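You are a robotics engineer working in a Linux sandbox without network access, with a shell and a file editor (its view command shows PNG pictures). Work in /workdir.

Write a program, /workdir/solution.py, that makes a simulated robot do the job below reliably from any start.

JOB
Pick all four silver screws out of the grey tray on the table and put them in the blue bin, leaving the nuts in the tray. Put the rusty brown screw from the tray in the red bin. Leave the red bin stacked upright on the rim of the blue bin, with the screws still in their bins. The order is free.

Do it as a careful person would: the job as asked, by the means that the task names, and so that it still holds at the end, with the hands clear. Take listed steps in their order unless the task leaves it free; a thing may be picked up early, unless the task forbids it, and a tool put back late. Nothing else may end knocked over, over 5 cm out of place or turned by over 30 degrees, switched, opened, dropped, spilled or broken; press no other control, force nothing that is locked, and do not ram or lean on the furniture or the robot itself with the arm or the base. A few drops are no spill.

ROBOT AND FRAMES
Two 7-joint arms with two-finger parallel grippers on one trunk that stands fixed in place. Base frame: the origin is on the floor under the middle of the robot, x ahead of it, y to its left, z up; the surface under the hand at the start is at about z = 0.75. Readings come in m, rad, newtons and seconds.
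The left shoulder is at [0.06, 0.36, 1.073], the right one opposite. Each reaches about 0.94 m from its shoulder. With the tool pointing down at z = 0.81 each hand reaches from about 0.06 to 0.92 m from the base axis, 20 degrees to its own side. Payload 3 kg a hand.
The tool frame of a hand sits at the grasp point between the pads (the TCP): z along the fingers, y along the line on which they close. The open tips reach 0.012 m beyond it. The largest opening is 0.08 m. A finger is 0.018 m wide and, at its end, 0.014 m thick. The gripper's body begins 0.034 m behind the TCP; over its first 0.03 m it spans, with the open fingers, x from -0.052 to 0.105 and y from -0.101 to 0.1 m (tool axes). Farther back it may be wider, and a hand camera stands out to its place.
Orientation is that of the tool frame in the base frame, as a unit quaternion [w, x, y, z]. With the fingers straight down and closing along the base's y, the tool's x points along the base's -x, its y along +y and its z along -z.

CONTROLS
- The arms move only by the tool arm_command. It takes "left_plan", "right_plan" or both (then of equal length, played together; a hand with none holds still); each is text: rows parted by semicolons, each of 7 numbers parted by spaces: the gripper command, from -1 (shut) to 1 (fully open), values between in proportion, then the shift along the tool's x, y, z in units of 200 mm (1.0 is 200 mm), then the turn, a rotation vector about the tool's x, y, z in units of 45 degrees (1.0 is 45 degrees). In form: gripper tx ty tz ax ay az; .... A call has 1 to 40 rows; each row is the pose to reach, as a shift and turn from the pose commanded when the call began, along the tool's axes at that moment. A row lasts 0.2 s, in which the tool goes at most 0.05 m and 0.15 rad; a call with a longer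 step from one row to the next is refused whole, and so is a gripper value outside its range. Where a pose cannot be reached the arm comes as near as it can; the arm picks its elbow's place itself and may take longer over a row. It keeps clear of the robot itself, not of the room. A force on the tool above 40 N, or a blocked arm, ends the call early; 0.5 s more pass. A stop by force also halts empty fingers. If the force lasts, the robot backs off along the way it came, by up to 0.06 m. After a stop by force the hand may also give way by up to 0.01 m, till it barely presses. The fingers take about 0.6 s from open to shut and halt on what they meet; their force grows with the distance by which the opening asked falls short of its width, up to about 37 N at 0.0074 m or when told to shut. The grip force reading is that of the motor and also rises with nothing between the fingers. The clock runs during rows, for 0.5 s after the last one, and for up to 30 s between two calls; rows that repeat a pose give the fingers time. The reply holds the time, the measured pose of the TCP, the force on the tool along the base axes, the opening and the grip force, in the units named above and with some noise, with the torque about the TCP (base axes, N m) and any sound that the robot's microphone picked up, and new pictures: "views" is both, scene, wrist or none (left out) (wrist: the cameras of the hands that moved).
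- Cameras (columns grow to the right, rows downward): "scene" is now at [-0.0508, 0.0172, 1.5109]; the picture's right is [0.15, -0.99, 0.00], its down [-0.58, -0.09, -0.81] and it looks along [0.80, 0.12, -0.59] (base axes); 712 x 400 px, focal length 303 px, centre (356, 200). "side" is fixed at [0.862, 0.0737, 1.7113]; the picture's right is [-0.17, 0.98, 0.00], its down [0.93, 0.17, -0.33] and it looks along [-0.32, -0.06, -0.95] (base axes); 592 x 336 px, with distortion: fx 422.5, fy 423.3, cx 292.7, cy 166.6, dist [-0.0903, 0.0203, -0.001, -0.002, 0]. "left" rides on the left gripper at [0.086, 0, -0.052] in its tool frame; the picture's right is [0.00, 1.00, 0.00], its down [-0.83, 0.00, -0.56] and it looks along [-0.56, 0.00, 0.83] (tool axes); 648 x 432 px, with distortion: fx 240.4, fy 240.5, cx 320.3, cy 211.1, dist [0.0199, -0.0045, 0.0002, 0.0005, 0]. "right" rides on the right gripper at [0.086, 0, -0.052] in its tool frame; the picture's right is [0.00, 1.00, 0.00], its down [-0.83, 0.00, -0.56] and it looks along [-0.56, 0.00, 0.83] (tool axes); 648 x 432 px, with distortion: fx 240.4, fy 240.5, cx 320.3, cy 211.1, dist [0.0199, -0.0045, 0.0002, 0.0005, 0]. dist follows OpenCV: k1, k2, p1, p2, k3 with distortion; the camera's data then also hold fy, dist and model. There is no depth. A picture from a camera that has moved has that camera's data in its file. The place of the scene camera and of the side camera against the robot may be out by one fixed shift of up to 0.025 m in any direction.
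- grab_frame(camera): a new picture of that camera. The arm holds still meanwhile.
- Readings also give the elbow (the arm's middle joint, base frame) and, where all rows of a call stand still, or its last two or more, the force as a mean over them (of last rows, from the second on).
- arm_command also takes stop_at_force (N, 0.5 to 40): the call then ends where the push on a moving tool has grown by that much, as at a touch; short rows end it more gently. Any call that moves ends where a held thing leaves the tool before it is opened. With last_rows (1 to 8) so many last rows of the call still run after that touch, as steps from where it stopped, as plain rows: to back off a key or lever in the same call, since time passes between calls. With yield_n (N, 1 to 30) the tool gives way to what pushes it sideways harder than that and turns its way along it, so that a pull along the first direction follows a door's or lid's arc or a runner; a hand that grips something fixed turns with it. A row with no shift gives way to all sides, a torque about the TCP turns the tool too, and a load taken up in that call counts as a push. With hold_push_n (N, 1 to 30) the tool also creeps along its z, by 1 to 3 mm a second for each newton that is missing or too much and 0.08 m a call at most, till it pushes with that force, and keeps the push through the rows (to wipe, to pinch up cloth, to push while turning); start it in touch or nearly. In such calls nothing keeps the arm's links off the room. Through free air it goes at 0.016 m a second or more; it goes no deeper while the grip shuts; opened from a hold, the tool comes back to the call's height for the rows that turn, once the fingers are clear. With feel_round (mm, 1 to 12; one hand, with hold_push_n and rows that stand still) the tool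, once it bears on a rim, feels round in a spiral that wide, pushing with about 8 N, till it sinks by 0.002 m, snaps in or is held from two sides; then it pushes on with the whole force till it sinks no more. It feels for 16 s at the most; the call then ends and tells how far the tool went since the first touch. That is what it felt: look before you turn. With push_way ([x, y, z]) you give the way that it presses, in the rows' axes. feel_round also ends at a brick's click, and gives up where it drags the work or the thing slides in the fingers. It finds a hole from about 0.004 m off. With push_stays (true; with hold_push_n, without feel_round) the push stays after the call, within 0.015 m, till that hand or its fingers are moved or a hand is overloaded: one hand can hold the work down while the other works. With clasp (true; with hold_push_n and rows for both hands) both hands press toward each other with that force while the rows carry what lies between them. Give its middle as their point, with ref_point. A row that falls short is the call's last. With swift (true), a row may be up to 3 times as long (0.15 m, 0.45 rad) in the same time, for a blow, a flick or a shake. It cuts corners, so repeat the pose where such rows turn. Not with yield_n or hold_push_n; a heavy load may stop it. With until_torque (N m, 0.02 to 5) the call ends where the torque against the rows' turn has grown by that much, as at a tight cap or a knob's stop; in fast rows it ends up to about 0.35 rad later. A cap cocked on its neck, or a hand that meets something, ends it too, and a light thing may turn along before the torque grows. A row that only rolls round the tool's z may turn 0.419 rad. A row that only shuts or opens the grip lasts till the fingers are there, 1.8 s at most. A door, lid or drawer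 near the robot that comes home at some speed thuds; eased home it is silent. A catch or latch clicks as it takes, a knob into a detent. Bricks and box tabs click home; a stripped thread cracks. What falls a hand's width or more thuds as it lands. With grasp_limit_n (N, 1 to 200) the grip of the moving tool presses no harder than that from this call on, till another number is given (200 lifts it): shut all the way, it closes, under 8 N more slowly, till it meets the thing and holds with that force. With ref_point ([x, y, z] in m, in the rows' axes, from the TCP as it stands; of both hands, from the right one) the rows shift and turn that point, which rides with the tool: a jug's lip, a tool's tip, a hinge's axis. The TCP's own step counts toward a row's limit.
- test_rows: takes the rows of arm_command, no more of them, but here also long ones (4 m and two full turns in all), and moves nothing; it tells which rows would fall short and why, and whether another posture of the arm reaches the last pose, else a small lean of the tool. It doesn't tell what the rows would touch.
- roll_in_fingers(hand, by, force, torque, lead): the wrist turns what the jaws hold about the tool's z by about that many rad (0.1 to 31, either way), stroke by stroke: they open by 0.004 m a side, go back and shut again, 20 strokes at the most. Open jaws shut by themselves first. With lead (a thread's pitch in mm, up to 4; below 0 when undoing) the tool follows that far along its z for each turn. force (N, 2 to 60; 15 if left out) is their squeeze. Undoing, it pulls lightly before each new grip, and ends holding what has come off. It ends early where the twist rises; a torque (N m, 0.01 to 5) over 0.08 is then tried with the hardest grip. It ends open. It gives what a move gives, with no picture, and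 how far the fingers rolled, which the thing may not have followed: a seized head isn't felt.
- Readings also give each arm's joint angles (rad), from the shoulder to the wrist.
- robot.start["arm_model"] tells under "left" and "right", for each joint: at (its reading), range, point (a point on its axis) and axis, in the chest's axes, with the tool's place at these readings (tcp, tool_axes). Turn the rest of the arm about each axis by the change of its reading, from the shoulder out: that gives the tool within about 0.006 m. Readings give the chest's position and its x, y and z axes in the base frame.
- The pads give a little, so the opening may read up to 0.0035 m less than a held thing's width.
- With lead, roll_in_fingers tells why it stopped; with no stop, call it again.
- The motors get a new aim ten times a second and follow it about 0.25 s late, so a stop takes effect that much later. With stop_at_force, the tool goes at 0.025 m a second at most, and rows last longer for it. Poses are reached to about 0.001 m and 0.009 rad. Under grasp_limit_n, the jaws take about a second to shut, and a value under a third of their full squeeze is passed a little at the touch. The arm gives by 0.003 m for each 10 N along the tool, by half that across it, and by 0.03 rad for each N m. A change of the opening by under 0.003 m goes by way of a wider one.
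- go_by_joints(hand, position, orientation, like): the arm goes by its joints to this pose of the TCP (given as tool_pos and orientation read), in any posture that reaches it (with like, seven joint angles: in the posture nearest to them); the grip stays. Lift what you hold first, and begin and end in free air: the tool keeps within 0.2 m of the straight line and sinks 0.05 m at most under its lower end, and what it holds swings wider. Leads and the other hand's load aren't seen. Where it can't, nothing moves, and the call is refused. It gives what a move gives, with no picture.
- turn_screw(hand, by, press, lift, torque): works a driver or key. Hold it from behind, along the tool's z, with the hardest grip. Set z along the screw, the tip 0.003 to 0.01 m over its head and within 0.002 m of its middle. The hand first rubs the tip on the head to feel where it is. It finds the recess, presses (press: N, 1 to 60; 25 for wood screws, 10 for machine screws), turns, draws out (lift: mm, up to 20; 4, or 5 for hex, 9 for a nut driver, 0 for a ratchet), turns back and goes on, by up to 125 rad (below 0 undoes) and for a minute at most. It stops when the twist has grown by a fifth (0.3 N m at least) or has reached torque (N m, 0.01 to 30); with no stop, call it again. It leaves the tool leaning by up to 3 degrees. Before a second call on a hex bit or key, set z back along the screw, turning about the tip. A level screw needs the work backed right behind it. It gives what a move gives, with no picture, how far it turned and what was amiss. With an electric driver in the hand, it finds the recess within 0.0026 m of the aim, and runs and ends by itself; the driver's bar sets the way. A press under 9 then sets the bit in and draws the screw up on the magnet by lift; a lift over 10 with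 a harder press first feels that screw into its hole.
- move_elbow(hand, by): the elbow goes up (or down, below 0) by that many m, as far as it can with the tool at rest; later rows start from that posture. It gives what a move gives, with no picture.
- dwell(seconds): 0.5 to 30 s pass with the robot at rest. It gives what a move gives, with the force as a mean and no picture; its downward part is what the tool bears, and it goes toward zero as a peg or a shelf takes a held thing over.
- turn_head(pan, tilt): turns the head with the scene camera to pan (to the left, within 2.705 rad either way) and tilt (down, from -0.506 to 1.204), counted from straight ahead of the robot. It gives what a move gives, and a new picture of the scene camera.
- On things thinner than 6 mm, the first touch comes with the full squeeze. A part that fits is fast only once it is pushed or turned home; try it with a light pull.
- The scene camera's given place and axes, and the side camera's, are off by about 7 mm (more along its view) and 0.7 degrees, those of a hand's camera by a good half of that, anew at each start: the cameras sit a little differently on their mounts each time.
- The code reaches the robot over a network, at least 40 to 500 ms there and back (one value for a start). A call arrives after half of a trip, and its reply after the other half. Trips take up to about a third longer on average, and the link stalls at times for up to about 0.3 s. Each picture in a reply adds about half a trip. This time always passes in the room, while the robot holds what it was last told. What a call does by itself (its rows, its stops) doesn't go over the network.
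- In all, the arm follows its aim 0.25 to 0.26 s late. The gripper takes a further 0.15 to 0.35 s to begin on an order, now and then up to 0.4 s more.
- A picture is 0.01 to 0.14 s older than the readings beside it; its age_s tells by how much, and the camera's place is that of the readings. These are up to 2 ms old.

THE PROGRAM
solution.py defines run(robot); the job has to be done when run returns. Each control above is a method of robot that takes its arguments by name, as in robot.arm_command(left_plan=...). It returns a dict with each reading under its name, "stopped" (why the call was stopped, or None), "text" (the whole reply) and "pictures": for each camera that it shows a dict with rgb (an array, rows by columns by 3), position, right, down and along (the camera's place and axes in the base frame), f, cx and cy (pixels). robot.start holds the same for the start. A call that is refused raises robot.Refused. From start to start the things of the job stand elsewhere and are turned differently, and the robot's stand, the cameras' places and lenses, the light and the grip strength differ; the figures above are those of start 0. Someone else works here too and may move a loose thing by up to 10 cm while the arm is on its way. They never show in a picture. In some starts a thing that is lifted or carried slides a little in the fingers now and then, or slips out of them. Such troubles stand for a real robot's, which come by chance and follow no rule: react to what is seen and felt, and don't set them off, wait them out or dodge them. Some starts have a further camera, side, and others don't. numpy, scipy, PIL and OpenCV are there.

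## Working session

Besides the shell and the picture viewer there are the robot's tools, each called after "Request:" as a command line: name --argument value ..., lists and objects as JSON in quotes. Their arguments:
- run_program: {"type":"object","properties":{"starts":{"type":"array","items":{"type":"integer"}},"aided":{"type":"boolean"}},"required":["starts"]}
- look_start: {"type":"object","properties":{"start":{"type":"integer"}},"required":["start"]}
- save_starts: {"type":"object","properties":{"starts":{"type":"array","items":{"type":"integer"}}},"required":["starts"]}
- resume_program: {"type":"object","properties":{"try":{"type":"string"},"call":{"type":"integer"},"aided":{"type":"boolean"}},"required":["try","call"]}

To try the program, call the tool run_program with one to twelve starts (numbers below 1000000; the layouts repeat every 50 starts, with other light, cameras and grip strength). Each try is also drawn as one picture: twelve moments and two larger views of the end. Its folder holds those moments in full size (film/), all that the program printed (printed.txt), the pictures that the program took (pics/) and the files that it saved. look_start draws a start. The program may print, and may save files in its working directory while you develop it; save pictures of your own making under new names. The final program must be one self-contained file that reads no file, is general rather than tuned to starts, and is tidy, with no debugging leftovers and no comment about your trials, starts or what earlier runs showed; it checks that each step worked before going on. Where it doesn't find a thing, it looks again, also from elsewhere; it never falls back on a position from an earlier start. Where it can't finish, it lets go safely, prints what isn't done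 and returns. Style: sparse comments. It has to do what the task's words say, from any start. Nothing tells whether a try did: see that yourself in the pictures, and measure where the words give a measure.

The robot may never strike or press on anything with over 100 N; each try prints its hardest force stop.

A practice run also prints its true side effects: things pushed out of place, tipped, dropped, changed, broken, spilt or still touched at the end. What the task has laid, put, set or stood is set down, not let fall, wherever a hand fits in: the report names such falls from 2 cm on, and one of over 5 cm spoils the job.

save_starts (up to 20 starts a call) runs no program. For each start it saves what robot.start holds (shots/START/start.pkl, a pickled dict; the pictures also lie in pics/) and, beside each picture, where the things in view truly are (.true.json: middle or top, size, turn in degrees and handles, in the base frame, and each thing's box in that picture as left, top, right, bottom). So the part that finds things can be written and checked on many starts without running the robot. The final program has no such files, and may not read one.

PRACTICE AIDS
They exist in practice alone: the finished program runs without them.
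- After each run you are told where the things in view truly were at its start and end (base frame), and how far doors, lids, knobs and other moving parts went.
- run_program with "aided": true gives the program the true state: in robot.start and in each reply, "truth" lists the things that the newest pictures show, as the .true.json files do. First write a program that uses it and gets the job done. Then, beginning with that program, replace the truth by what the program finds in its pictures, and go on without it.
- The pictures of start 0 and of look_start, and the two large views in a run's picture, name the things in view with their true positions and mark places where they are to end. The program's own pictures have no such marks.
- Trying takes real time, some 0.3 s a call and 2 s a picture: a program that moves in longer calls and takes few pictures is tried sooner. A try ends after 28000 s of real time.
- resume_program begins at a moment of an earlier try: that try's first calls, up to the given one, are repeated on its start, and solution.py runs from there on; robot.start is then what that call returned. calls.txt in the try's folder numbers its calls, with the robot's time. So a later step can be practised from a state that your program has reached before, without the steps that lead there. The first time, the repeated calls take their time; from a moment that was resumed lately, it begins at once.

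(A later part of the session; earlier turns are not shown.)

View /workdir/v/a.png

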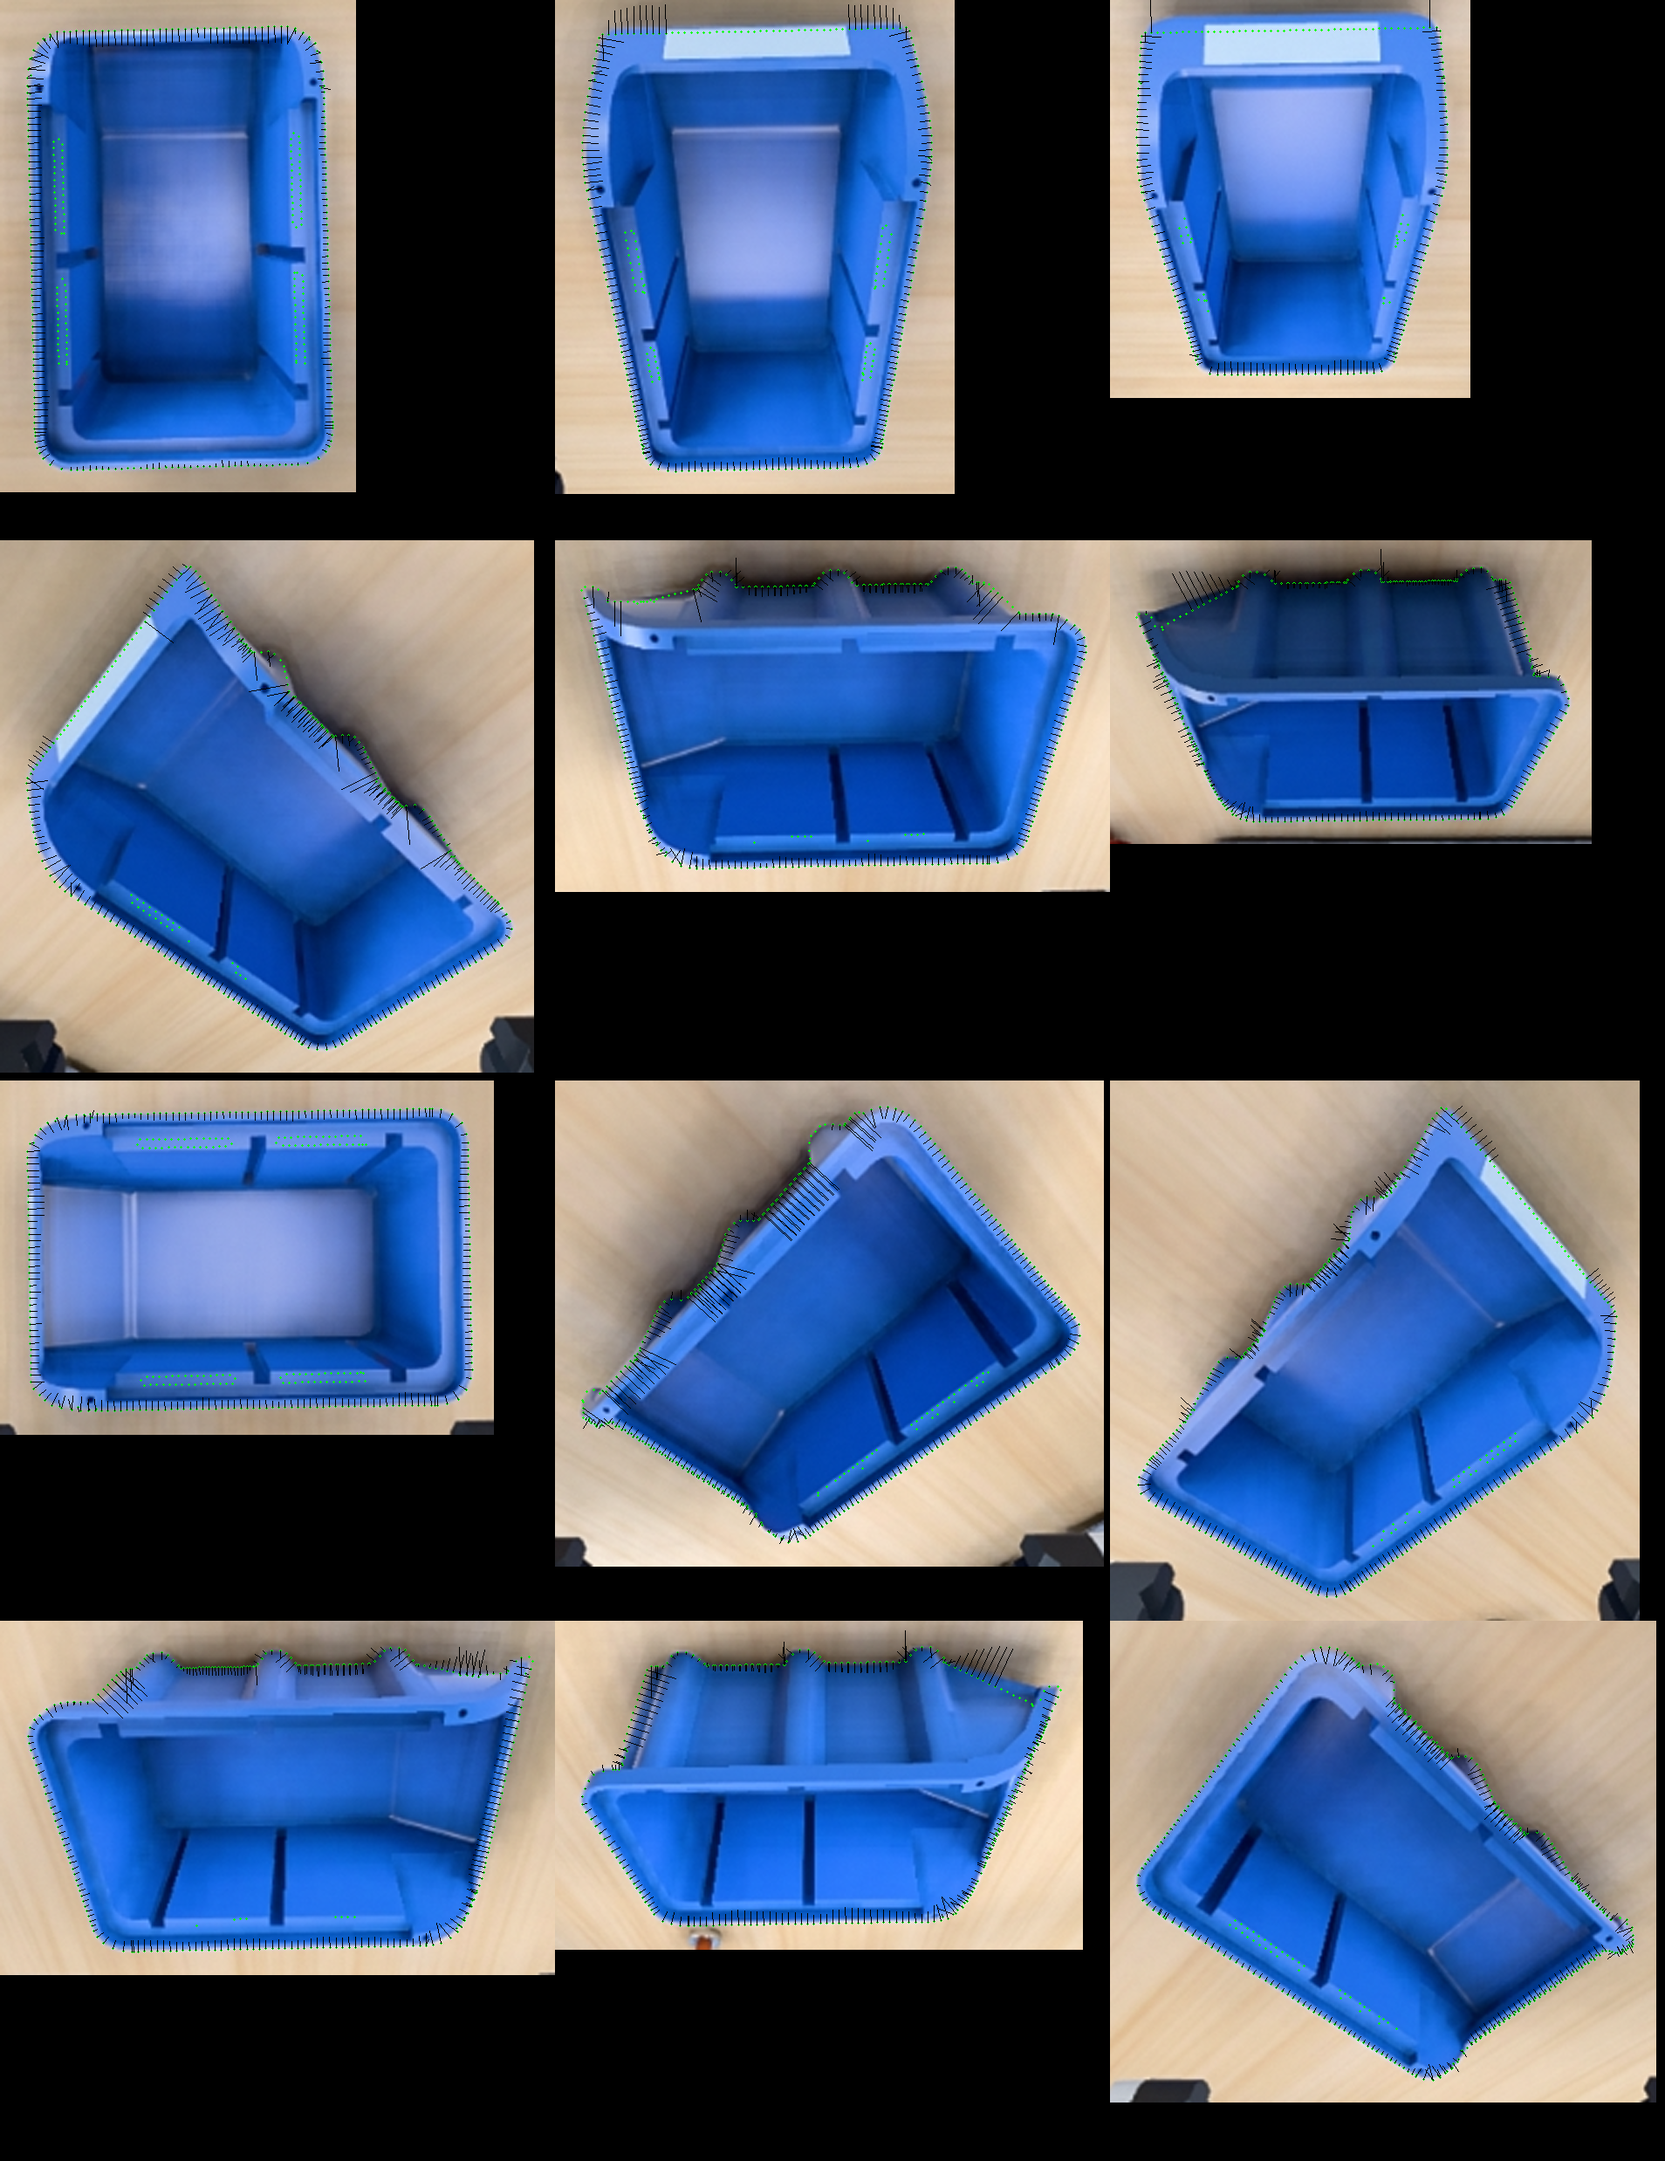

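```bash
cd /workdir; ls; ls dev src runs; cat src/a_head.py; cat src/b_vision.py
```

```text
dev
mont.py
pics
runs
shots
solution.py
src
start0
summ.py
v
dev:
cal0.py
cal9.npy
crop.py
rect.py
t_bin.py
xlib.py

runs:
003_start9
004_start9
005_start9
006_start9

src:
a_head.py
b_vision.py
"""Sort the screws from the tray into the two bins and stack the red bin on the blue one."""
import itertools

import cv2
import numpy as np
from scipy.optimize import least_squares
from scipy.spatial.transform import Rotation

MM = 0.001
UP = np.array([0.0, 0.0, 1.0])
DOWN = np.diag([-1.0, 1.0, -1.0])
TABLE = 0.75
TALL = TABLE + 0.27

TRAY_OUTER = np.array([199, 149]) * MM
TRAY_INNER = np.array([183, 134]) * MM
TRAY_RIM = 117 * MM
FOAM = 64 * MM

# A bin's frame: x toward its low front, z up from the middle of its footprint.
BIN_FRONT = np.array([(48, 75), (55, 73), (60, 69), (65, 63), (70, 55), (75, 46), (83, 31)]) * MM
BIN_RIBS = np.array([-62, -12, 38]) * MM
BIN_RIM, BIN_LEDGE, BIN_FLOOR = 75 * MM, 69 * MM, 3 * MM
BIN_FOOT = 47.5 * MM


class Trouble(Exception):
    """A step did not work; the caller may try again."""


# ---------------------------------------------------------------- geometry

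def turn(vector):
    return Rotation.from_rotvec(vector).as_matrix()


def yawed(angle):
    return turn(np.multiply.outer(angle, UP))


def wrap(angle):
    return (angle + np.pi) % (2 * np.pi) - np.pi


def norm(vector):
    return np.linalg.norm(vector, axis=-1)


def grid(*axes):
    return np.array(list(itertools.product(*axes)), float)


class Pose:
    def __init__(self, p, R):
        self.p, self.R = np.array(p, float), np.array(R, float)

    def __matmul__(self, other):
        return Pose(self.apply(other.p), self.R @ other.R)

    def apply(self, points):
        return points @ self.R.T + self.p

    def local(self, points):
        return (points - self.p) @ self.R

    def inverse(self):
        return Pose(-self.R.T @ self.p, self.R.T)

    def shifted(self, shift):
        return Pose(self.p + shift, self.R)

    def nudged(self, step):
        """Shifted by step[:3] and turned by step[3:] in its own axes."""
        return self @ Pose(step[:3], turn(step[3:]))


def prism(outline, axis, low, high):
    return np.vstack([np.insert(np.array(outline, float), axis, end, axis=1) for end in (low, high)])


def bin_parts():
    """Convex pieces that together give a bin's outline."""
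    arc = [(-74 - 11 * np.sin(a), 40 + 11 * np.cos(a)) for a in np.linspace(0, np.pi / 2, 5)]
    front = [tuple(p) for p in BIN_FRONT / MM]
    parts = [prism([(x, s * y) for x, y in arc + [(-70, 51)] for s in (1, -1)], 2, 68, 75),
             prism([(-78, 0), (45, 0), (79, 31), (74, 46), (-78, 46)], 1, -41, 41),
             prism([(75, 46), (83, 31), (77, 31), (71, 46)], 1, -51, 51),
             prism([(-78, 0), (-70, 0), (-70, 68), (-78, 68)], 1, -38, 38)]
    for s in (1, -1):
        parts.append(prism([(-74, 68), (-74, 75), (48, 75), (48, 68)], 1, s * 44, s * 51))
        parts.append(prism([(-76, 0), (45, 0), (45, 68), (-76, 68)], 1, s * 39, s * 41))
        parts.append(prism(front[:-1] + [(76, 36), (40, 38), (40, 68)], 1, s * 44, s * 47))
        for a, b in zip(front[:-2], front[1:-1]):
            parts.append(prism([a, b, (b[0] - 4, b[1] - 4), (a[0] - 4, a[1] - 4)], 1, s * 44, s * 51))
        for x in BIN_RIBS / MM:
            rib = [(x - 9, 41), (x - 3.5, 47.5), (x + 3.5, 47.5), (x + 9, 41)]
            parts.append(prism([(a, s * b) for a, b in rib], 2, 0, 68))
    return [p * MM for p in parts]


BIN_PARTS = bin_parts()
# The foam shows where both its top and the tray's opening are in line of sight.
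TRAY_PARTS = [grid((-TRAY_INNER[0], TRAY_INNER[0]), (-TRAY_INNER[1], TRAY_INNER[1]), [z])
              for z in (FOAM, TRAY_RIM)]


# ---------------------------------------------------------------- pictures

class View:
    """A picture with its camera; `mount` is the camera's correction, shared between its views."""

    def __init__(self, picture, mount, cover=()):
        self.rgb = picture["rgb"].astype(np.float32)
        self.given = Pose(picture["position"],
                          np.column_stack([picture[k] for k in ("right", "down", "along")]))
        self.mount = mount
        self.focal = np.array([picture["f"], picture.get("fy", picture["f"])])
        self.centre = np.array([picture["cx"], picture["cy"]])
        self.dist = np.array(picture.get("dist", np.zeros(5)), float)
        self.covered = self.draw(cover, margin=8)

    @property
    def pose(self):
        return self.given.nudged(self.mount)

    def project(self, points, mount=None):
        q = self.given.nudged(self.mount if mount is None else mount).local(points)
        x, y = np.moveaxis(np.clip(q[..., :2] / np.maximum(q[..., 2:], 1e-3), -2, 2), -1, 0)
        k1, k2, p1, p2, k3 = self.dist
        r2 = x * x + y * y
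        gain = 1 + r2 * (k1 + r2 * (k2 + r2 * k3))
        bent = np.stack([x * gain + 2 * p1 * x * y + p2 * (r2 + 2 * x * x),
                         y * gain + 2 * p2 * x * y + p1 * (r2 + 2 * y * y)], -1)
        return bent * self.focal + self.centre

    def on_level(self, pixels, z):
        flat = ((np.array(pixels, float) - self.centre) / self.focal).reshape(-1, 1, 2)
        flat = cv2.undistortPoints(flat, np.eye(3), self.dist).reshape(-1, 2)
        pose = self.pose
        rays = np.column_stack([flat, np.ones(len(flat))]) @ pose.R.T
        return pose.p + rays * ((z - pose.p[2]) / np.minimum(rays[:, 2:], -1e-3))

    def draw(self, parts, margin=0):
        mask = np.zeros(self.rgb.shape[:2], np.uint8)
        for part in parts:
            hull = cv2.convexHull(np.round(self.project(part) * 16).astype(np.int32))
            cv2.fillConvexPoly(mask, hull, 1, shift=4)
        return cv2.dilate(mask, disc(margin)) > 0

    def warmth(self):
        r, g, b = np.moveaxis(cv2.GaussianBlur(self.rgb, (0, 0), 1.0), -1, 0)
        return (r - b) / (r + 10), (g - b) / np.maximum(r - b, 1)

    def wood(self):
        warmth, yellowness = self.warmth()
        woody = (yellowness > 0.3) & (yellowness < 1.1) & (warmth > 0.1) & ~self.covered
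        if woody.mean() < 0.08:
            return np.zeros_like(woody)
        usual = np.median(warmth[woody])
        return woody & (warmth > 0.6 * usual) & (warmth < usual + 0.3)


def disc(radius):
    return cv2.getStructuringElement(cv2.MORPH_ELLIPSE, (2 * radius + 1, 2 * radius + 1))


def sample(image, pixels, outside=0.0):
    flat = np.asarray(pixels, np.float32).reshape(-1, 2)
    padded = np.resize(flat, (len(flat) // 1024 + 1, 1024, 2))
    values = cv2.remap(image.astype(np.float32), padded, None, cv2.INTER_LINEAR,
                       borderMode=cv2.BORDER_CONSTANT, borderValue=outside)
    return values.ravel()[:len(flat)].reshape(np.shape(pixels)[:-1])


def blobs(mask, least):
    count, labels, stats, _ = cv2.connectedComponentsWithStats(mask.astype(np.uint8))
    order = 1 + np.argsort(-stats[1:, cv2.CC_STAT_AREA])
    return [labels == k for k in order if stats[k, cv2.CC_STAT_AREA] >= least]


def centroid(mask):
    return np.argwhere(mask).mean(axis=0)[::-1]


def on_bench(point):
    return 0.1 < point[0] < 1.1 and abs(point[1]) < 0.8


class Box:
    """A container whose pose is found by laying its outline on edges in the pictures."""

    FLAT, FREE = [0, 1, 5], [0, 1, 2, 3, 4, 5]

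    def __init__(self, name, parts):
        self.name, self.parts, self.pose = name, parts, None

    def placed(self, pose=None):
        return [(pose or self.pose).apply(part) for part in self.parts]

    def outline(self, view, pose):
        """Points of the model on its outline, with their outward normals in the picture."""
        points, normals = [], []
        for part in self.parts:
            pixels = view.project(pose.apply(part))
            ring = cv2.convexHull(pixels.astype(np.float32), returnPoints=False).ravel()
            for i, j in zip(ring, np.roll(ring, -1)):
                side = pixels[j] - pixels[i]
                count = min(int(norm(side) / 3), 60)
                if count:
                    share = (np.arange(count) + 0.5) / count
                    points.append(part[i] + np.outer(share, part[j] - part[i]))
                    normals.append(np.tile([side[1], -side[0]] / norm(side), (count, 1)))
        if not points:
            return np.zeros((0, 3)), np.zeros((0, 2))
        points, normals = np.vstack(points), np.vstack(normals)
        pixels = view.project(pose.apply(points))
        shape = self.shape(view, pose)
        keep = (sample(shape, pixels + 2.2 * normals) < 0.3) & (sample(shape, pixels - 2 * normals) > 0.7)
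        keep &= sample(view.covered, pixels + 3 * normals, 1) + sample(view.covered, pixels - 3 * normals, 1) == 0
        return points[keep], normals[keep]

    def edges(self, view, pose, reach):
        """Outline points, normals, the edge found for each, and the share of the outline that has one."""
        points, normals = self.outline(view, pose)
        if len(points) < 12:
            return points[:0], normals[:0], normals[:0], 0.0
        tone, mask = self.colour(view)
        pixels = view.project(pose.apply(points))
        steps = np.arange(-reach - 2, reach + 2.1, 0.5)
        line = pixels[:, None] + steps[:, None] * normals[:, None]
        profile, inside = sample(tone, line), sample(mask, line)
        fall = profile[:, :-2] - profile[:, 2:]
        leaves = np.pad(inside[:, :-10] - inside[:, 10:], ((0, 0), (4, 4)), "edge") > 0.5
        score = (fall * leaves)[:, 3:-3]
        peak = score.argmax(axis=1) + 3
        window = peak[:, None] + np.arange(-3, 4)
        weight = np.take_along_axis(fall, window, axis=1)
        weight = np.maximum(weight - 0.4 * weight[:, 3:4], 1e-6)
        offset = (weight * steps[1:-1][window]).sum(axis=1) / weight.sum(axis=1)
        good = score.max(axis=1) > 5
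        share = np.mean(good & (np.abs(offset) < 1.5))
        return points[good], normals[good], (pixels + offset[:, None] * normals)[good], share

    def refine(self, views, pose, reaches=(12, 6, 3, 3), free=FLAT, calibrate=False):
        """Best pose near the given one and the share of the outline it explains.

        With `calibrate`, the mount of the camera that took the views is corrected as well."""
        share = 0.0
        for reach in reaches:
            found = [(view, *self.edges(view, pose, reach)) for view in views]
            if sum(len(f[1]) for f in found) < 12:
                return pose, 0.0
            share = np.mean([f[4] for f in found])
            count = len(free)

            def stepped(x, start=pose):
                step = np.zeros(6)
                step[free] = x[:count]
                return start.nudged(step)

            def misfit(x):
                moved, mount = stepped(x), x[count + 1:] if calibrate else None
                gaps = [((view.project(moved.apply(points), mount) - seen) * normals).sum(axis=1) + x[count]
                        for view, points, normals, seen, _ in found]
                prior = [x[:count] * 10, [x[count] * 3]]
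                if calibrate:
                    prior.append(mount * np.repeat([100, 100], 3))
                return np.concatenate(gaps + prior)

            x = np.concatenate([np.zeros(count + 1), views[0].mount if calibrate else []])
            x = least_squares(misfit, x, loss="soft_l1", f_scale=reach / 8, x_scale="jac", max_nfev=12).x
            pose = stepped(x)
            if calibrate:
                views[0].mount[:] = x[count + 1:]
        return pose, share


class Bin(Box):
    def __init__(self, name):
        super().__init__(name + " bin", BIN_PARTS)
        self.hue = name

    def colour(self, view):
        r, g, b = np.moveaxis(view.rgb, -1, 0)
        if self.hue == "red":
            return r - g, (r - g > 0.36 * r + 4) & (g - b < 0.22 * (r - b)) & (r - b > 25)
        return b - r, (b - r > 0.25 * b + 10) & (b - g > 0.4 * (b - r)) & (b - g > 25)

    def shape(self, view, pose):
        return view.draw(self.placed(pose))

    def guesses(self, view, level=TABLE):
        """Poses whose outline covers a patch of the bin's colour, best first."""
        mask = cv2.morphologyEx(self.colour(view)[1].astype(np.uint8), cv2.MORPH_CLOSE, disc(2))
        ranked = []
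        for blob in blobs(mask, 150)[:4]:
            middle = view.on_level(centroid(blob), level + 0.045)[0]
            if not on_bench(middle):
                continue
            for yaw in np.radians(np.arange(0, 360, 10)):
                pose = Pose([*middle[:2], level], yawed(yaw))
                for _ in range(2):
                    shape = self.shape(view, pose) & ~view.covered
                    if shape.any():
                        pose = pose.shifted(middle - view.on_level(centroid(shape), level + 0.045)[0])
                shape = self.shape(view, pose) & ~view.covered
                ranked.append(((shape & blob).sum() / (shape | blob).sum(), pose))
        ranked.sort(key=lambda item: -item[0])
        best = []
        for overlap, pose in ranked:
            if overlap > 0.5 and all(np.trace(pose.R.T @ other.R) < 2.5 for other in best):
                best.append(pose)
        return best[:3]


class Tray(Box):
    def __init__(self):
        super().__init__("tray", TRAY_PARTS)

    def colour(self, view):
        grey = cv2.medianBlur(view.rgb.max(axis=2), 3)
        bright = np.percentile(grey, 75)
        return -grey, grey < 0.42 * bright

    def shape(self, view, pose):
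        floor, mouth = self.placed(pose)
        return view.draw([floor]) & view.draw([mouth])

    def guesses(self, view):
        mask = cv2.morphologyEx(self.colour(view)[1].astype(np.uint8), cv2.MORPH_OPEN, disc(4))
        best = []
        for blob in blobs(mask & ~view.covered, 600)[:6]:
            spots = view.on_level(np.argwhere(blob)[::7, ::-1], TABLE + FOAM)[:, :2]
            middle, size, angle = cv2.minAreaRect(spots.astype(np.float32))
            if on_bench(middle) and 0.15 < min(size) and max(size) < 0.45:
                best += [Pose([*middle, TABLE], yawed(np.radians(angle + a))) for a in (0, 90)]
        return best
```

```bash
cd /workdir; cat dev/xlib.py; cat dev/t_bin.py; cat solution.py; cat summ.py; cat mont.py
```

```text
import numpy as np, pickle, json
from scipy.spatial.transform import Rotation as Rot
def quat2R(q): return Rot.from_quat([q[1],q[2],q[3],q[0]]).as_matrix()
def R2quat(R):
    q=Rot.from_matrix(R).as_quat(); return [float(q[3]),float(q[0]),float(q[1]),float(q[2])]
DOWN=np.diag([-1.,1,-1])
def Rz(a): return Rot.from_euler('z',a).as_matrix()
def Rx(a): return Rot.from_euler('x',a).as_matrix()
def Ry(a): return Rot.from_euler('y',a).as_matrix()
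class X:
    def __init__(s,robot):
        s.r=robot; s.last=robot.start; s.grip={'left':1.,'right':1.}; s.log=[]
    def pose(s,h): return np.array(s.last[h+'_tool_pos']),quat2R(s.last[h+'_orientation'])
    def goto(s,h,p,R,grip=None,step=0.04,**kw):
        if grip is not None: s.grip[h]=grip
        p0,R0=s.pose(h)
        d=R0.T@(np.array(p)-p0); w=Rot.from_matrix(R0.T@R).as_rotvec()
        n=max(1,int(np.ceil(max(np.linalg.norm(d)/step,np.linalg.norm(w)/0.13))))
        rows=[[s.grip[h],*(d*k/n/0.2),*(w*k/n/(np.pi/4))] for k in range(1,n+1)]
        txt=';'.join(' '.join('%.5f'%v for v in r) for r in rows)
        s.last=s.r.arm_command(**{h+'_plan':txt},**kw)
        p1,R1=s.pose(h)
        print(h,'goto',np.round(p,4),'err',np.round((p1-p)*1000,1),np.round(Rot.from_matrix(R.T@R1).as_rotvec(),4),s.last['stopped'],'t',s.last['time_s'],'F',s.last[h+'_wrist_force'],'q',s.last[h+'_joint angles'])
        return s.last
    def snap(s,cam,tag=''):
        r=s.r.grab_frame(camera=cam); s.log.append((tag,cam,r)); return r
    def save(s,name='log.pkl'): pickle.dump(s.log,open(name,'wb'))
def truth(r,name): 
    t=r['truth']
    t=t['things'] if isinstance(t,dict) else t
    return [x for x in t if x['name']==name]
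CAM=np.array([0.086,0,-0.052]); ALONG=np.array([-0.562,0,0.827])
def look_pose(target,dist,az,el):
    """camera at azimuth az, elevation el from the target"""
    tilt=np.pi/2-el-np.arcsin(0.562)
    R=Rz(az+np.pi)@Ry(-tilt)@DOWN
    c=np.array(target)-R@ALONG*dist
    return c-R@CAM,R
class Y(X):
    """tracks the commanded pose"""
    def __init__(s,robot):
        X.__init__(s,robot); s.cmd={h:s.pose(h) for h in ('left','right')}
    def goto(s,h,p,R=None,grip=None,step=0.04,hold=0,quiet=False,**kw):
        if grip is not None: s.grip[h]=grip/.04-1
        p0,R0=s.cmd[h]; p=np.array(p0 if p is None else p,float); R=R0 if R is None else R
        d=R0.T@(p-p0); w=Rot.from_matrix(R0.T@R).as_rotvec()
        n=max(1,int(np.ceil(max(np.linalg.norm(d)/step,np.linalg.norm(w)/0.13))))
        rows=[[s.grip[h],*(d*k/n/0.2),*(w*k/n/(np.pi/4))] for k in list(range(1,n+1))+[n]*hold]
        txt=';'.join(' '.join('%.5f'%v for v in r) for r in rows)
        s.last=r=s.r.arm_command(**{h+'_plan':txt},**kw)
        p1,R1=s.pose(h); s.cmd[h]=(p,R) if not r['stopped'] else (p1,R1)
        o=''
        if h in r.get('pictures',{}):
            c=r['pictures'][h]; Rc=np.stack([c['right'],c['down'],c['along']],1)
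            o=f"cam {np.round(R.T@(c['position']-p)*1000,1)} {np.round(R.T@Rc[:,0],4)} {np.round(R.T@Rc[:,2],4)}"; s.log.append(('mv',h,r))
        if not quiet: print(h,np.round(p,4),'err',np.round((p1-p)*1000,1),np.round(Rot.from_matrix(R.T@R1).as_rotvec(),4),(r['stopped'] or '')[:70],'t',r['time_s'],'F',r[h+'_wrist_force'],r[h+'_torque'],'open',r[h+'_opening'],r[h+'_gripper_force'],r.get('sound',''),o)
        return r
import sys,pickle,time; sys.path[:0]=['.','dev']
exec(open('src/a_head.py').read()+open('src/b_vision.py').read())
from mont import mont
def overlay(v,b,pose,s=3,pad=25):
    pts,n=b.outline(v,pose); px=v.project(pose.apply(pts))
    p2,n2,seen,sh=b.edges(v,pose,3)
    x0,y0=np.maximum(px.min(0)-pad,0).astype(int); x1,y1=(px.max(0)+pad).astype(int)
    im=cv2.resize(v.rgb[y0:y1,x0:x1,::-1].astype(np.uint8),None,fx=s,fy=s,interpolation=cv2.INTER_CUBIC)
    for q in px: cv2.circle(im,tuple(np.round((q-[x0,y0]+.5)*s-.5).astype(int)),1,(0,255,0),-1)
    gap=((seen-v.project(pose.apply(p2)))*n2).sum(1)
    for q,nn,g in zip(v.project(pose.apply(p2)),n2,gap):
        cv2.line(im,tuple(np.round((q-[x0,y0]+.5)*s-.5).astype(int)),tuple(np.round((q+nn*g*5-[x0,y0]+.5)*s-.5).astype(int)),(0,0,0),1)
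    return im
def yaw(p): return np.degrees(wrap(np.arctan2(p.R[1,0],p.R[0,0])+np.pi/2))
if __name__=='__main__':
    L=pickle.load(open('runs/003_start9/log.pkl','rb')); m=np.zeros(6)
    V=[View(r['pictures'][c],m) for t,c,r in L if c=='left']
    b=Bin('blue'); t=time.time()
    for v in V[:3]:
        print([(np.round(p.p,4),round(yaw(p),1),round(s,2)) for p,s in (b.refine([v],g) for g in b.guesses(v))],time.time()-t)
    g=b.guesses(V[0])[0]
    p,s=b.refine(V,g,calibrate=True); print(p.p,yaw(p),s,np.round(m,4),time.time()-t); print(np.load('dev/cal9.npy')[:6].round(4))
    mont([overlay(v,b,p,2.4,12) for v in V],'v/a.png',3)
    for sub in ([0,4,9],[1,3,8],[0,3,8],[2,3,8],[1,4,7],[0,6,1],[0,1],[3,8]):
        m[:]=0; p,s=b.refine([V[i] for i in sub],g,calibrate=True); print(sub,p.p.round(4),yaw(p).round(2),round(s,2),np.round(m,4))
import numpy as np, pickle, json
from scipy.spatial.transform import Rotation as Rot
def quat2R(q): return Rot.from_quat([q[1],q[2],q[3],q[0]]).as_matrix()
def R2quat(R):
    q=Rot.from_matrix(R).as_quat(); return [float(q[3]),float(q[0]),float(q[1]),float(q[2])]
DOWN=np.diag([-1.,1,-1])
def Rz(a): return Rot.from_euler('z',a).as_matrix()
def Rx(a): return Rot.from_euler('x',a).as_matrix()
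def Ry(a): return Rot.from_euler('y',a).as_matrix()
class X:
    def __init__(s,robot):
        s.r=robot; s.last=robot.start; s.grip={'left':1.,'right':1.}; s.log=[]
    def pose(s,h): return np.array(s.last[h+'_tool_pos']),quat2R(s.last[h+'_orientation'])
    def goto(s,h,p,R,grip=None,step=0.04,**kw):
        if grip is not None: s.grip[h]=grip
        p0,R0=s.pose(h)
        d=R0.T@(np.array(p)-p0); w=Rot.from_matrix(R0.T@R).as_rotvec()
        n=max(1,int(np.ceil(max(np.linalg.norm(d)/step,np.linalg.norm(w)/0.13))))
        rows=[[s.grip[h],*(d*k/n/0.2),*(w*k/n/(np.pi/4))] for k in range(1,n+1)]
        txt=';'.join(' '.join('%.5f'%v for v in r) for r in rows)
        s.last=s.r.arm_command(**{h+'_plan':txt},**kw)
        p1,R1=s.pose(h)
        print(h,'goto',np.round(p,4),'err',np.round((p1-p)*1000,1),np.round(Rot.from_matrix(R.T@R1).as_rotvec(),4),s.last['stopped'],'t',s.last['time_s'],'F',s.last[h+'_wrist_force'],'q',s.last[h+'_joint angles'])
        return s.last
    def snap(s,cam,tag=''):
        r=s.r.grab_frame(camera=cam); s.log.append((tag,cam,r)); return r
    def save(s,name='log.pkl'): pickle.dump(s.log,open(name,'wb'))
def truth(r,name): 
    t=r['truth']
    t=t['things'] if isinstance(t,dict) else t
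    return [x for x in t if x['name']==name]
CAM=np.array([0.086,0,-0.052]); ALONG=np.array([-0.562,0,0.827])
def look_pose(target,dist,az,el):
    """camera at azimuth az, elevation el from the target"""
    tilt=np.pi/2-el-np.arcsin(0.562)
    R=Rz(az+np.pi)@Ry(-tilt)@DOWN
    c=np.array(target)-R@ALONG*dist
    return c-R@CAM,R
class Y(X):
    """tracks the commanded pose"""
    def __init__(s,robot):
        X.__init__(s,robot); s.cmd={h:s.pose(h) for h in ('left','right')}
    def goto(s,h,p,R=None,grip=None,step=0.04,hold=0,quiet=False,**kw):
        if grip is not None: s.grip[h]=grip/.04-1
        p0,R0=s.cmd[h]; p=np.array(p0 if p is None else p,float); R=R0 if R is None else R
        d=R0.T@(p-p0); w=Rot.from_matrix(R0.T@R).as_rotvec()
        n=max(1,int(np.ceil(max(np.linalg.norm(d)/step,np.linalg.norm(w)/0.13))))
        rows=[[s.grip[h],*(d*k/n/0.2),*(w*k/n/(np.pi/4))] for k in list(range(1,n+1))+[n]*hold]
        txt=';'.join(' '.join('%.5f'%v for v in r) for r in rows)
        s.last=r=s.r.arm_command(**{h+'_plan':txt},**kw)
        p1,R1=s.pose(h); s.cmd[h]=(p,R) if not r['stopped'] else (p1,R1)
        o=''
        if h in r.get('pictures',{}):
            c=r['pictures'][h]; Rc=np.stack([c['right'],c['down'],c['along']],1)
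            o=f"cam {np.round(R.T@(c['position']-p)*1000,1)} {np.round(R.T@Rc[:,0],4)} {np.round(R.T@Rc[:,2],4)}"; s.log.append(('mv',h,r))
        if not quiet: print(h,np.round(p,4),'err',np.round((p1-p)*1000,1),np.round(Rot.from_matrix(R.T@R1).as_rotvec(),4),(r['stopped'] or '')[:70],'t',r['time_s'],'F',r[h+'_wrist_force'],r[h+'_torque'],'open',r[h+'_opening'],r[h+'_gripper_force'],r.get('sound',''),o)
        return r
def run(robot):
    x=Y(robot); h='left'
    x.goto('right',[.45,-.45,1.1],DOWN)
    def show(name,pic=True):
        r=x.snap(h,name); print('   ',[(t['name'][:5],t['centre'],t['tilt'],t['yaw']) for t in r['truth'] if t['name'].endswith('bin')])
    def frame(c,yaw): return np.array([c[0],c[1],.75]),Rz(np.radians(yaw-90))
    oR,RR=frame([.235,.038],-174); oB,RB=frame([.4721,.3326],-89.15)
    g=np.array([-.012,.043,.051]); G=Rz(np.pi)@DOWN
    x.goto(h,[.4,.15,.95],Rz(np.radians(-84))@DOWN,grip=.035)
    for az,el in ((96,75),(30,60),(150,60)):
        p,R=look_pose(oR+[0,0,.06],.22,np.radians(az),np.radians(el)); x.goto(h,p,R); show('red')
    x.goto(h,oR+RR@g+[0,0,.08],RR@G); x.goto(h,oR+RR@g,stop_at_force=4); show('at bin')
    x.goto(h,None,grip=0,hold=3,grasp_limit_n=200); show('closed')
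    x.goto(h,oR+RR@g+[0,0,.13],hold=3); show('lift')
    x.goto(h,oB+RB@g+[0,0,.13],RB@G); show('over')
    x.goto(h,oB+RB@g+[0,0,.082],RB@G); show('over')
    for du,dv in [(0,0),(0,.7),(0,-.7),(0,1.4),(0,-1.4),(-1,0),(-2,0),(-3,0),(-4,0),(-5,0),(1,0),(2,0),(3,0),(-2,.7),(-2,-.7),(-2,1.4),(-2,-1.4),(-2,2.1),(-2,-2.1),(-2,0)]:
        t=oB+RB@(g+[du/1000,dv/1000,.079])
        x.goto(h,t,RB@G,quiet=True)
        pc=x.cmd[h][0]; keep=x.cmd[h]
        r=x.goto(h,pc-[0,0,.014],stop_at_force=2.0,quiet=True,step=.002)
        p,R=x.pose(h); x.cmd[h]=(np.r_[pc[:2],p[2]],keep[1])
        print('TRY',du,dv,'got',np.round((RB.T@(p-oB)-g)*1000,1),np.round(Rot.from_matrix(R@(RB@G).T).as_rotvec()@RB,3),bool(r['stopped']),r[h+'_wrist_force'],r[h+'_torque'])
        if (du,dv) in ((0,0),(-2,0),(3,0)): show('down')
        last=x.cmd[h][0]
        if (du,dv)!=(-2,0) or len(x.log)<13 : x.goto(h,np.r_[last[:2],t[2]],quiet=True)
    x.goto(h,oB+RB@(g+[-.002,0,.067]),stop_at_force=2); show('down')
    x.goto(h,None,grip=.03,hold=3); show('open')
    x.goto(h,oB+RB@g+[0,0,.2],RB@G); show('up')
    for az,el in ((180,75),(90,50),(180,40)):
        p,R=look_pose(oB+[0,0,.1],.22,np.radians(az),np.radians(el)); x.goto(h,p,R); show('stack')
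    x.save()
import pickle,json,glob,sys
import numpy as np
def things(i):
    out=[]
    for f in sorted(glob.glob(f'shots/{i}/pics/*.true.json')):
        for t in json.load(open(f))['things']:
            t=dict(t); t.pop('box',None)
            if t not in out: out.append(t)
    return out
if __name__=='__main__':
  for i in range(30):
    s=pickle.load(open(f'shots/{i}/start.pkl','rb'))
    print('==',i,s['left_tool_pos'],s['right_tool_pos'],list(s['pictures']),s['head pan, tilt'], s['chest position'])
    for t in sorted(things(i),key=lambda t:t['name']):
        if t['name'] in('hex nut',): continue
        print('   ',t['name'],t.get('centre',t.get('top')),t.get('size'),t.get('yaw'),t.get('tilt'), '' if 'size' in t else t)
    print('    nuts',sum(t['name']=='hex nut' for t in things(i)))
import cv2,numpy as np,sys
def mont(files,out,cols=3,w=None):
    ims=[cv2.imread(f) if isinstance(f,str) else f for f in files]
    if w: ims=[cv2.resize(i,(w,int(i.shape[0]*w/i.shape[1])),interpolation=cv2.INTER_AREA if w<i.shape[1] else cv2.INTER_CUBIC) for i in ims]
    H=max(i.shape[0] for i in ims);W=max(i.shape[1] for i in ims)
    rows=(len(ims)+cols-1)//cols
    M=np.zeros((rows*H,cols*W,3),np.uint8)
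    for k,i in enumerate(ims): M[k//cols*H:k//cols*H+i.shape[0],k%cols*W:k%cols*W+i.shape[1]]=i
    cv2.imwrite(out,M)
if __name__=='__main__':
    mont(sys.argv[4:],sys.argv[1],int(sys.argv[2]),int(sys.argv[3]) or None)
```

```bash
cd /workdir; python3 dev/t_bin.py; python3 mont.py v/b.png 2 700 start0/pics/000_scene.png start0/pics/000_side.png start0/pics/000_left.png start0/pics/000_right.png
```

```text
[(array([0.469 , 0.3347, 0.75  ]), np.float64(-88.8), np.float64(0.0)), (array([0.49  , 0.3351, 0.75  ]), np.float64(91.1), np.float64(0.0)), (array([0.483 , 0.3422, 0.75  ]), np.float64(143.3), np.float64(0.04))] 0.39713597297668457
[(array([0.4729, 0.3345, 0.75  ]), np.float64(-89.2), np.float64(0.4)), (array([0.4733, 0.3345, 0.75  ]), np.float64(90.9), np.float64(0.4)), (array([0.4575, 0.3156, 0.75  ]), np.float64(22.3), np.float64(0.02))] 1.377546787261963
[(array([0.4592, 0.3341, 0.75  ]), np.float64(-89.2), np.float64(0.53)), (array([0.4893, 0.3345, 0.75  ]), np.float64(90.8), np.float64(0.43)), (array([0.4579, 0.3391, 0.75  ]), np.float64(163.2), np.float64(0.1))] 1.969083547592163
[0.47121604 0.33237138 0.75      ] -89.33413448493273 0.7328925597678385 [-0.0026  0.0044  0.0078  0.004   0.0037  0.0093] 2.9846248626708984
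[-0.0034  0.0046  0.006   0.0062  0.0082  0.0068]
[0, 4, 9] [0.4715 0.3324 0.75  ] -89.56 0.79 [-0.0035  0.0049  0.0069  0.0066  0.007   0.013 ]
[1, 3, 8] [0.471  0.3319 0.75  ] -88.9 0.7 [-0.0039  0.0047  0.0077  0.0055  0.0078  0.0034]
[0, 3, 8] [0.4712 0.3319 0.75  ] -89.33 0.56 [-0.0032  0.0044  0.0093  0.0046  0.0037  0.0104]
[2, 3, 8] [0.4709 0.3321 0.75  ] -89.96 0.67 [-0.001   0.0047  0.0088  0.0055 -0.0053  0.0174]
[1, 4, 7] [0.4701 0.3317 0.75  ] -89.25 0.68 [-0.0033  0.0074  0.0082  0.0158  0.0029  0.0047]
[0, 6, 1] [0.4716 0.3325 0.75  ] -88.95 0.63 [-0.0035  0.0039  0.0071  0.0022  0.0082  0.002 ]
[0, 1] [0.4758 0.3373 0.75  ] -88.9 0.0 [ 0.0008 -0.0057 -0.0096 -0.0469  0.0093  0.    ]
[3, 8] [0.4709 0.3322 0.75  ] -88.86 0.64 [-0.0023  0.0043  0.0091  0.004   0.0029  0.0019]
```

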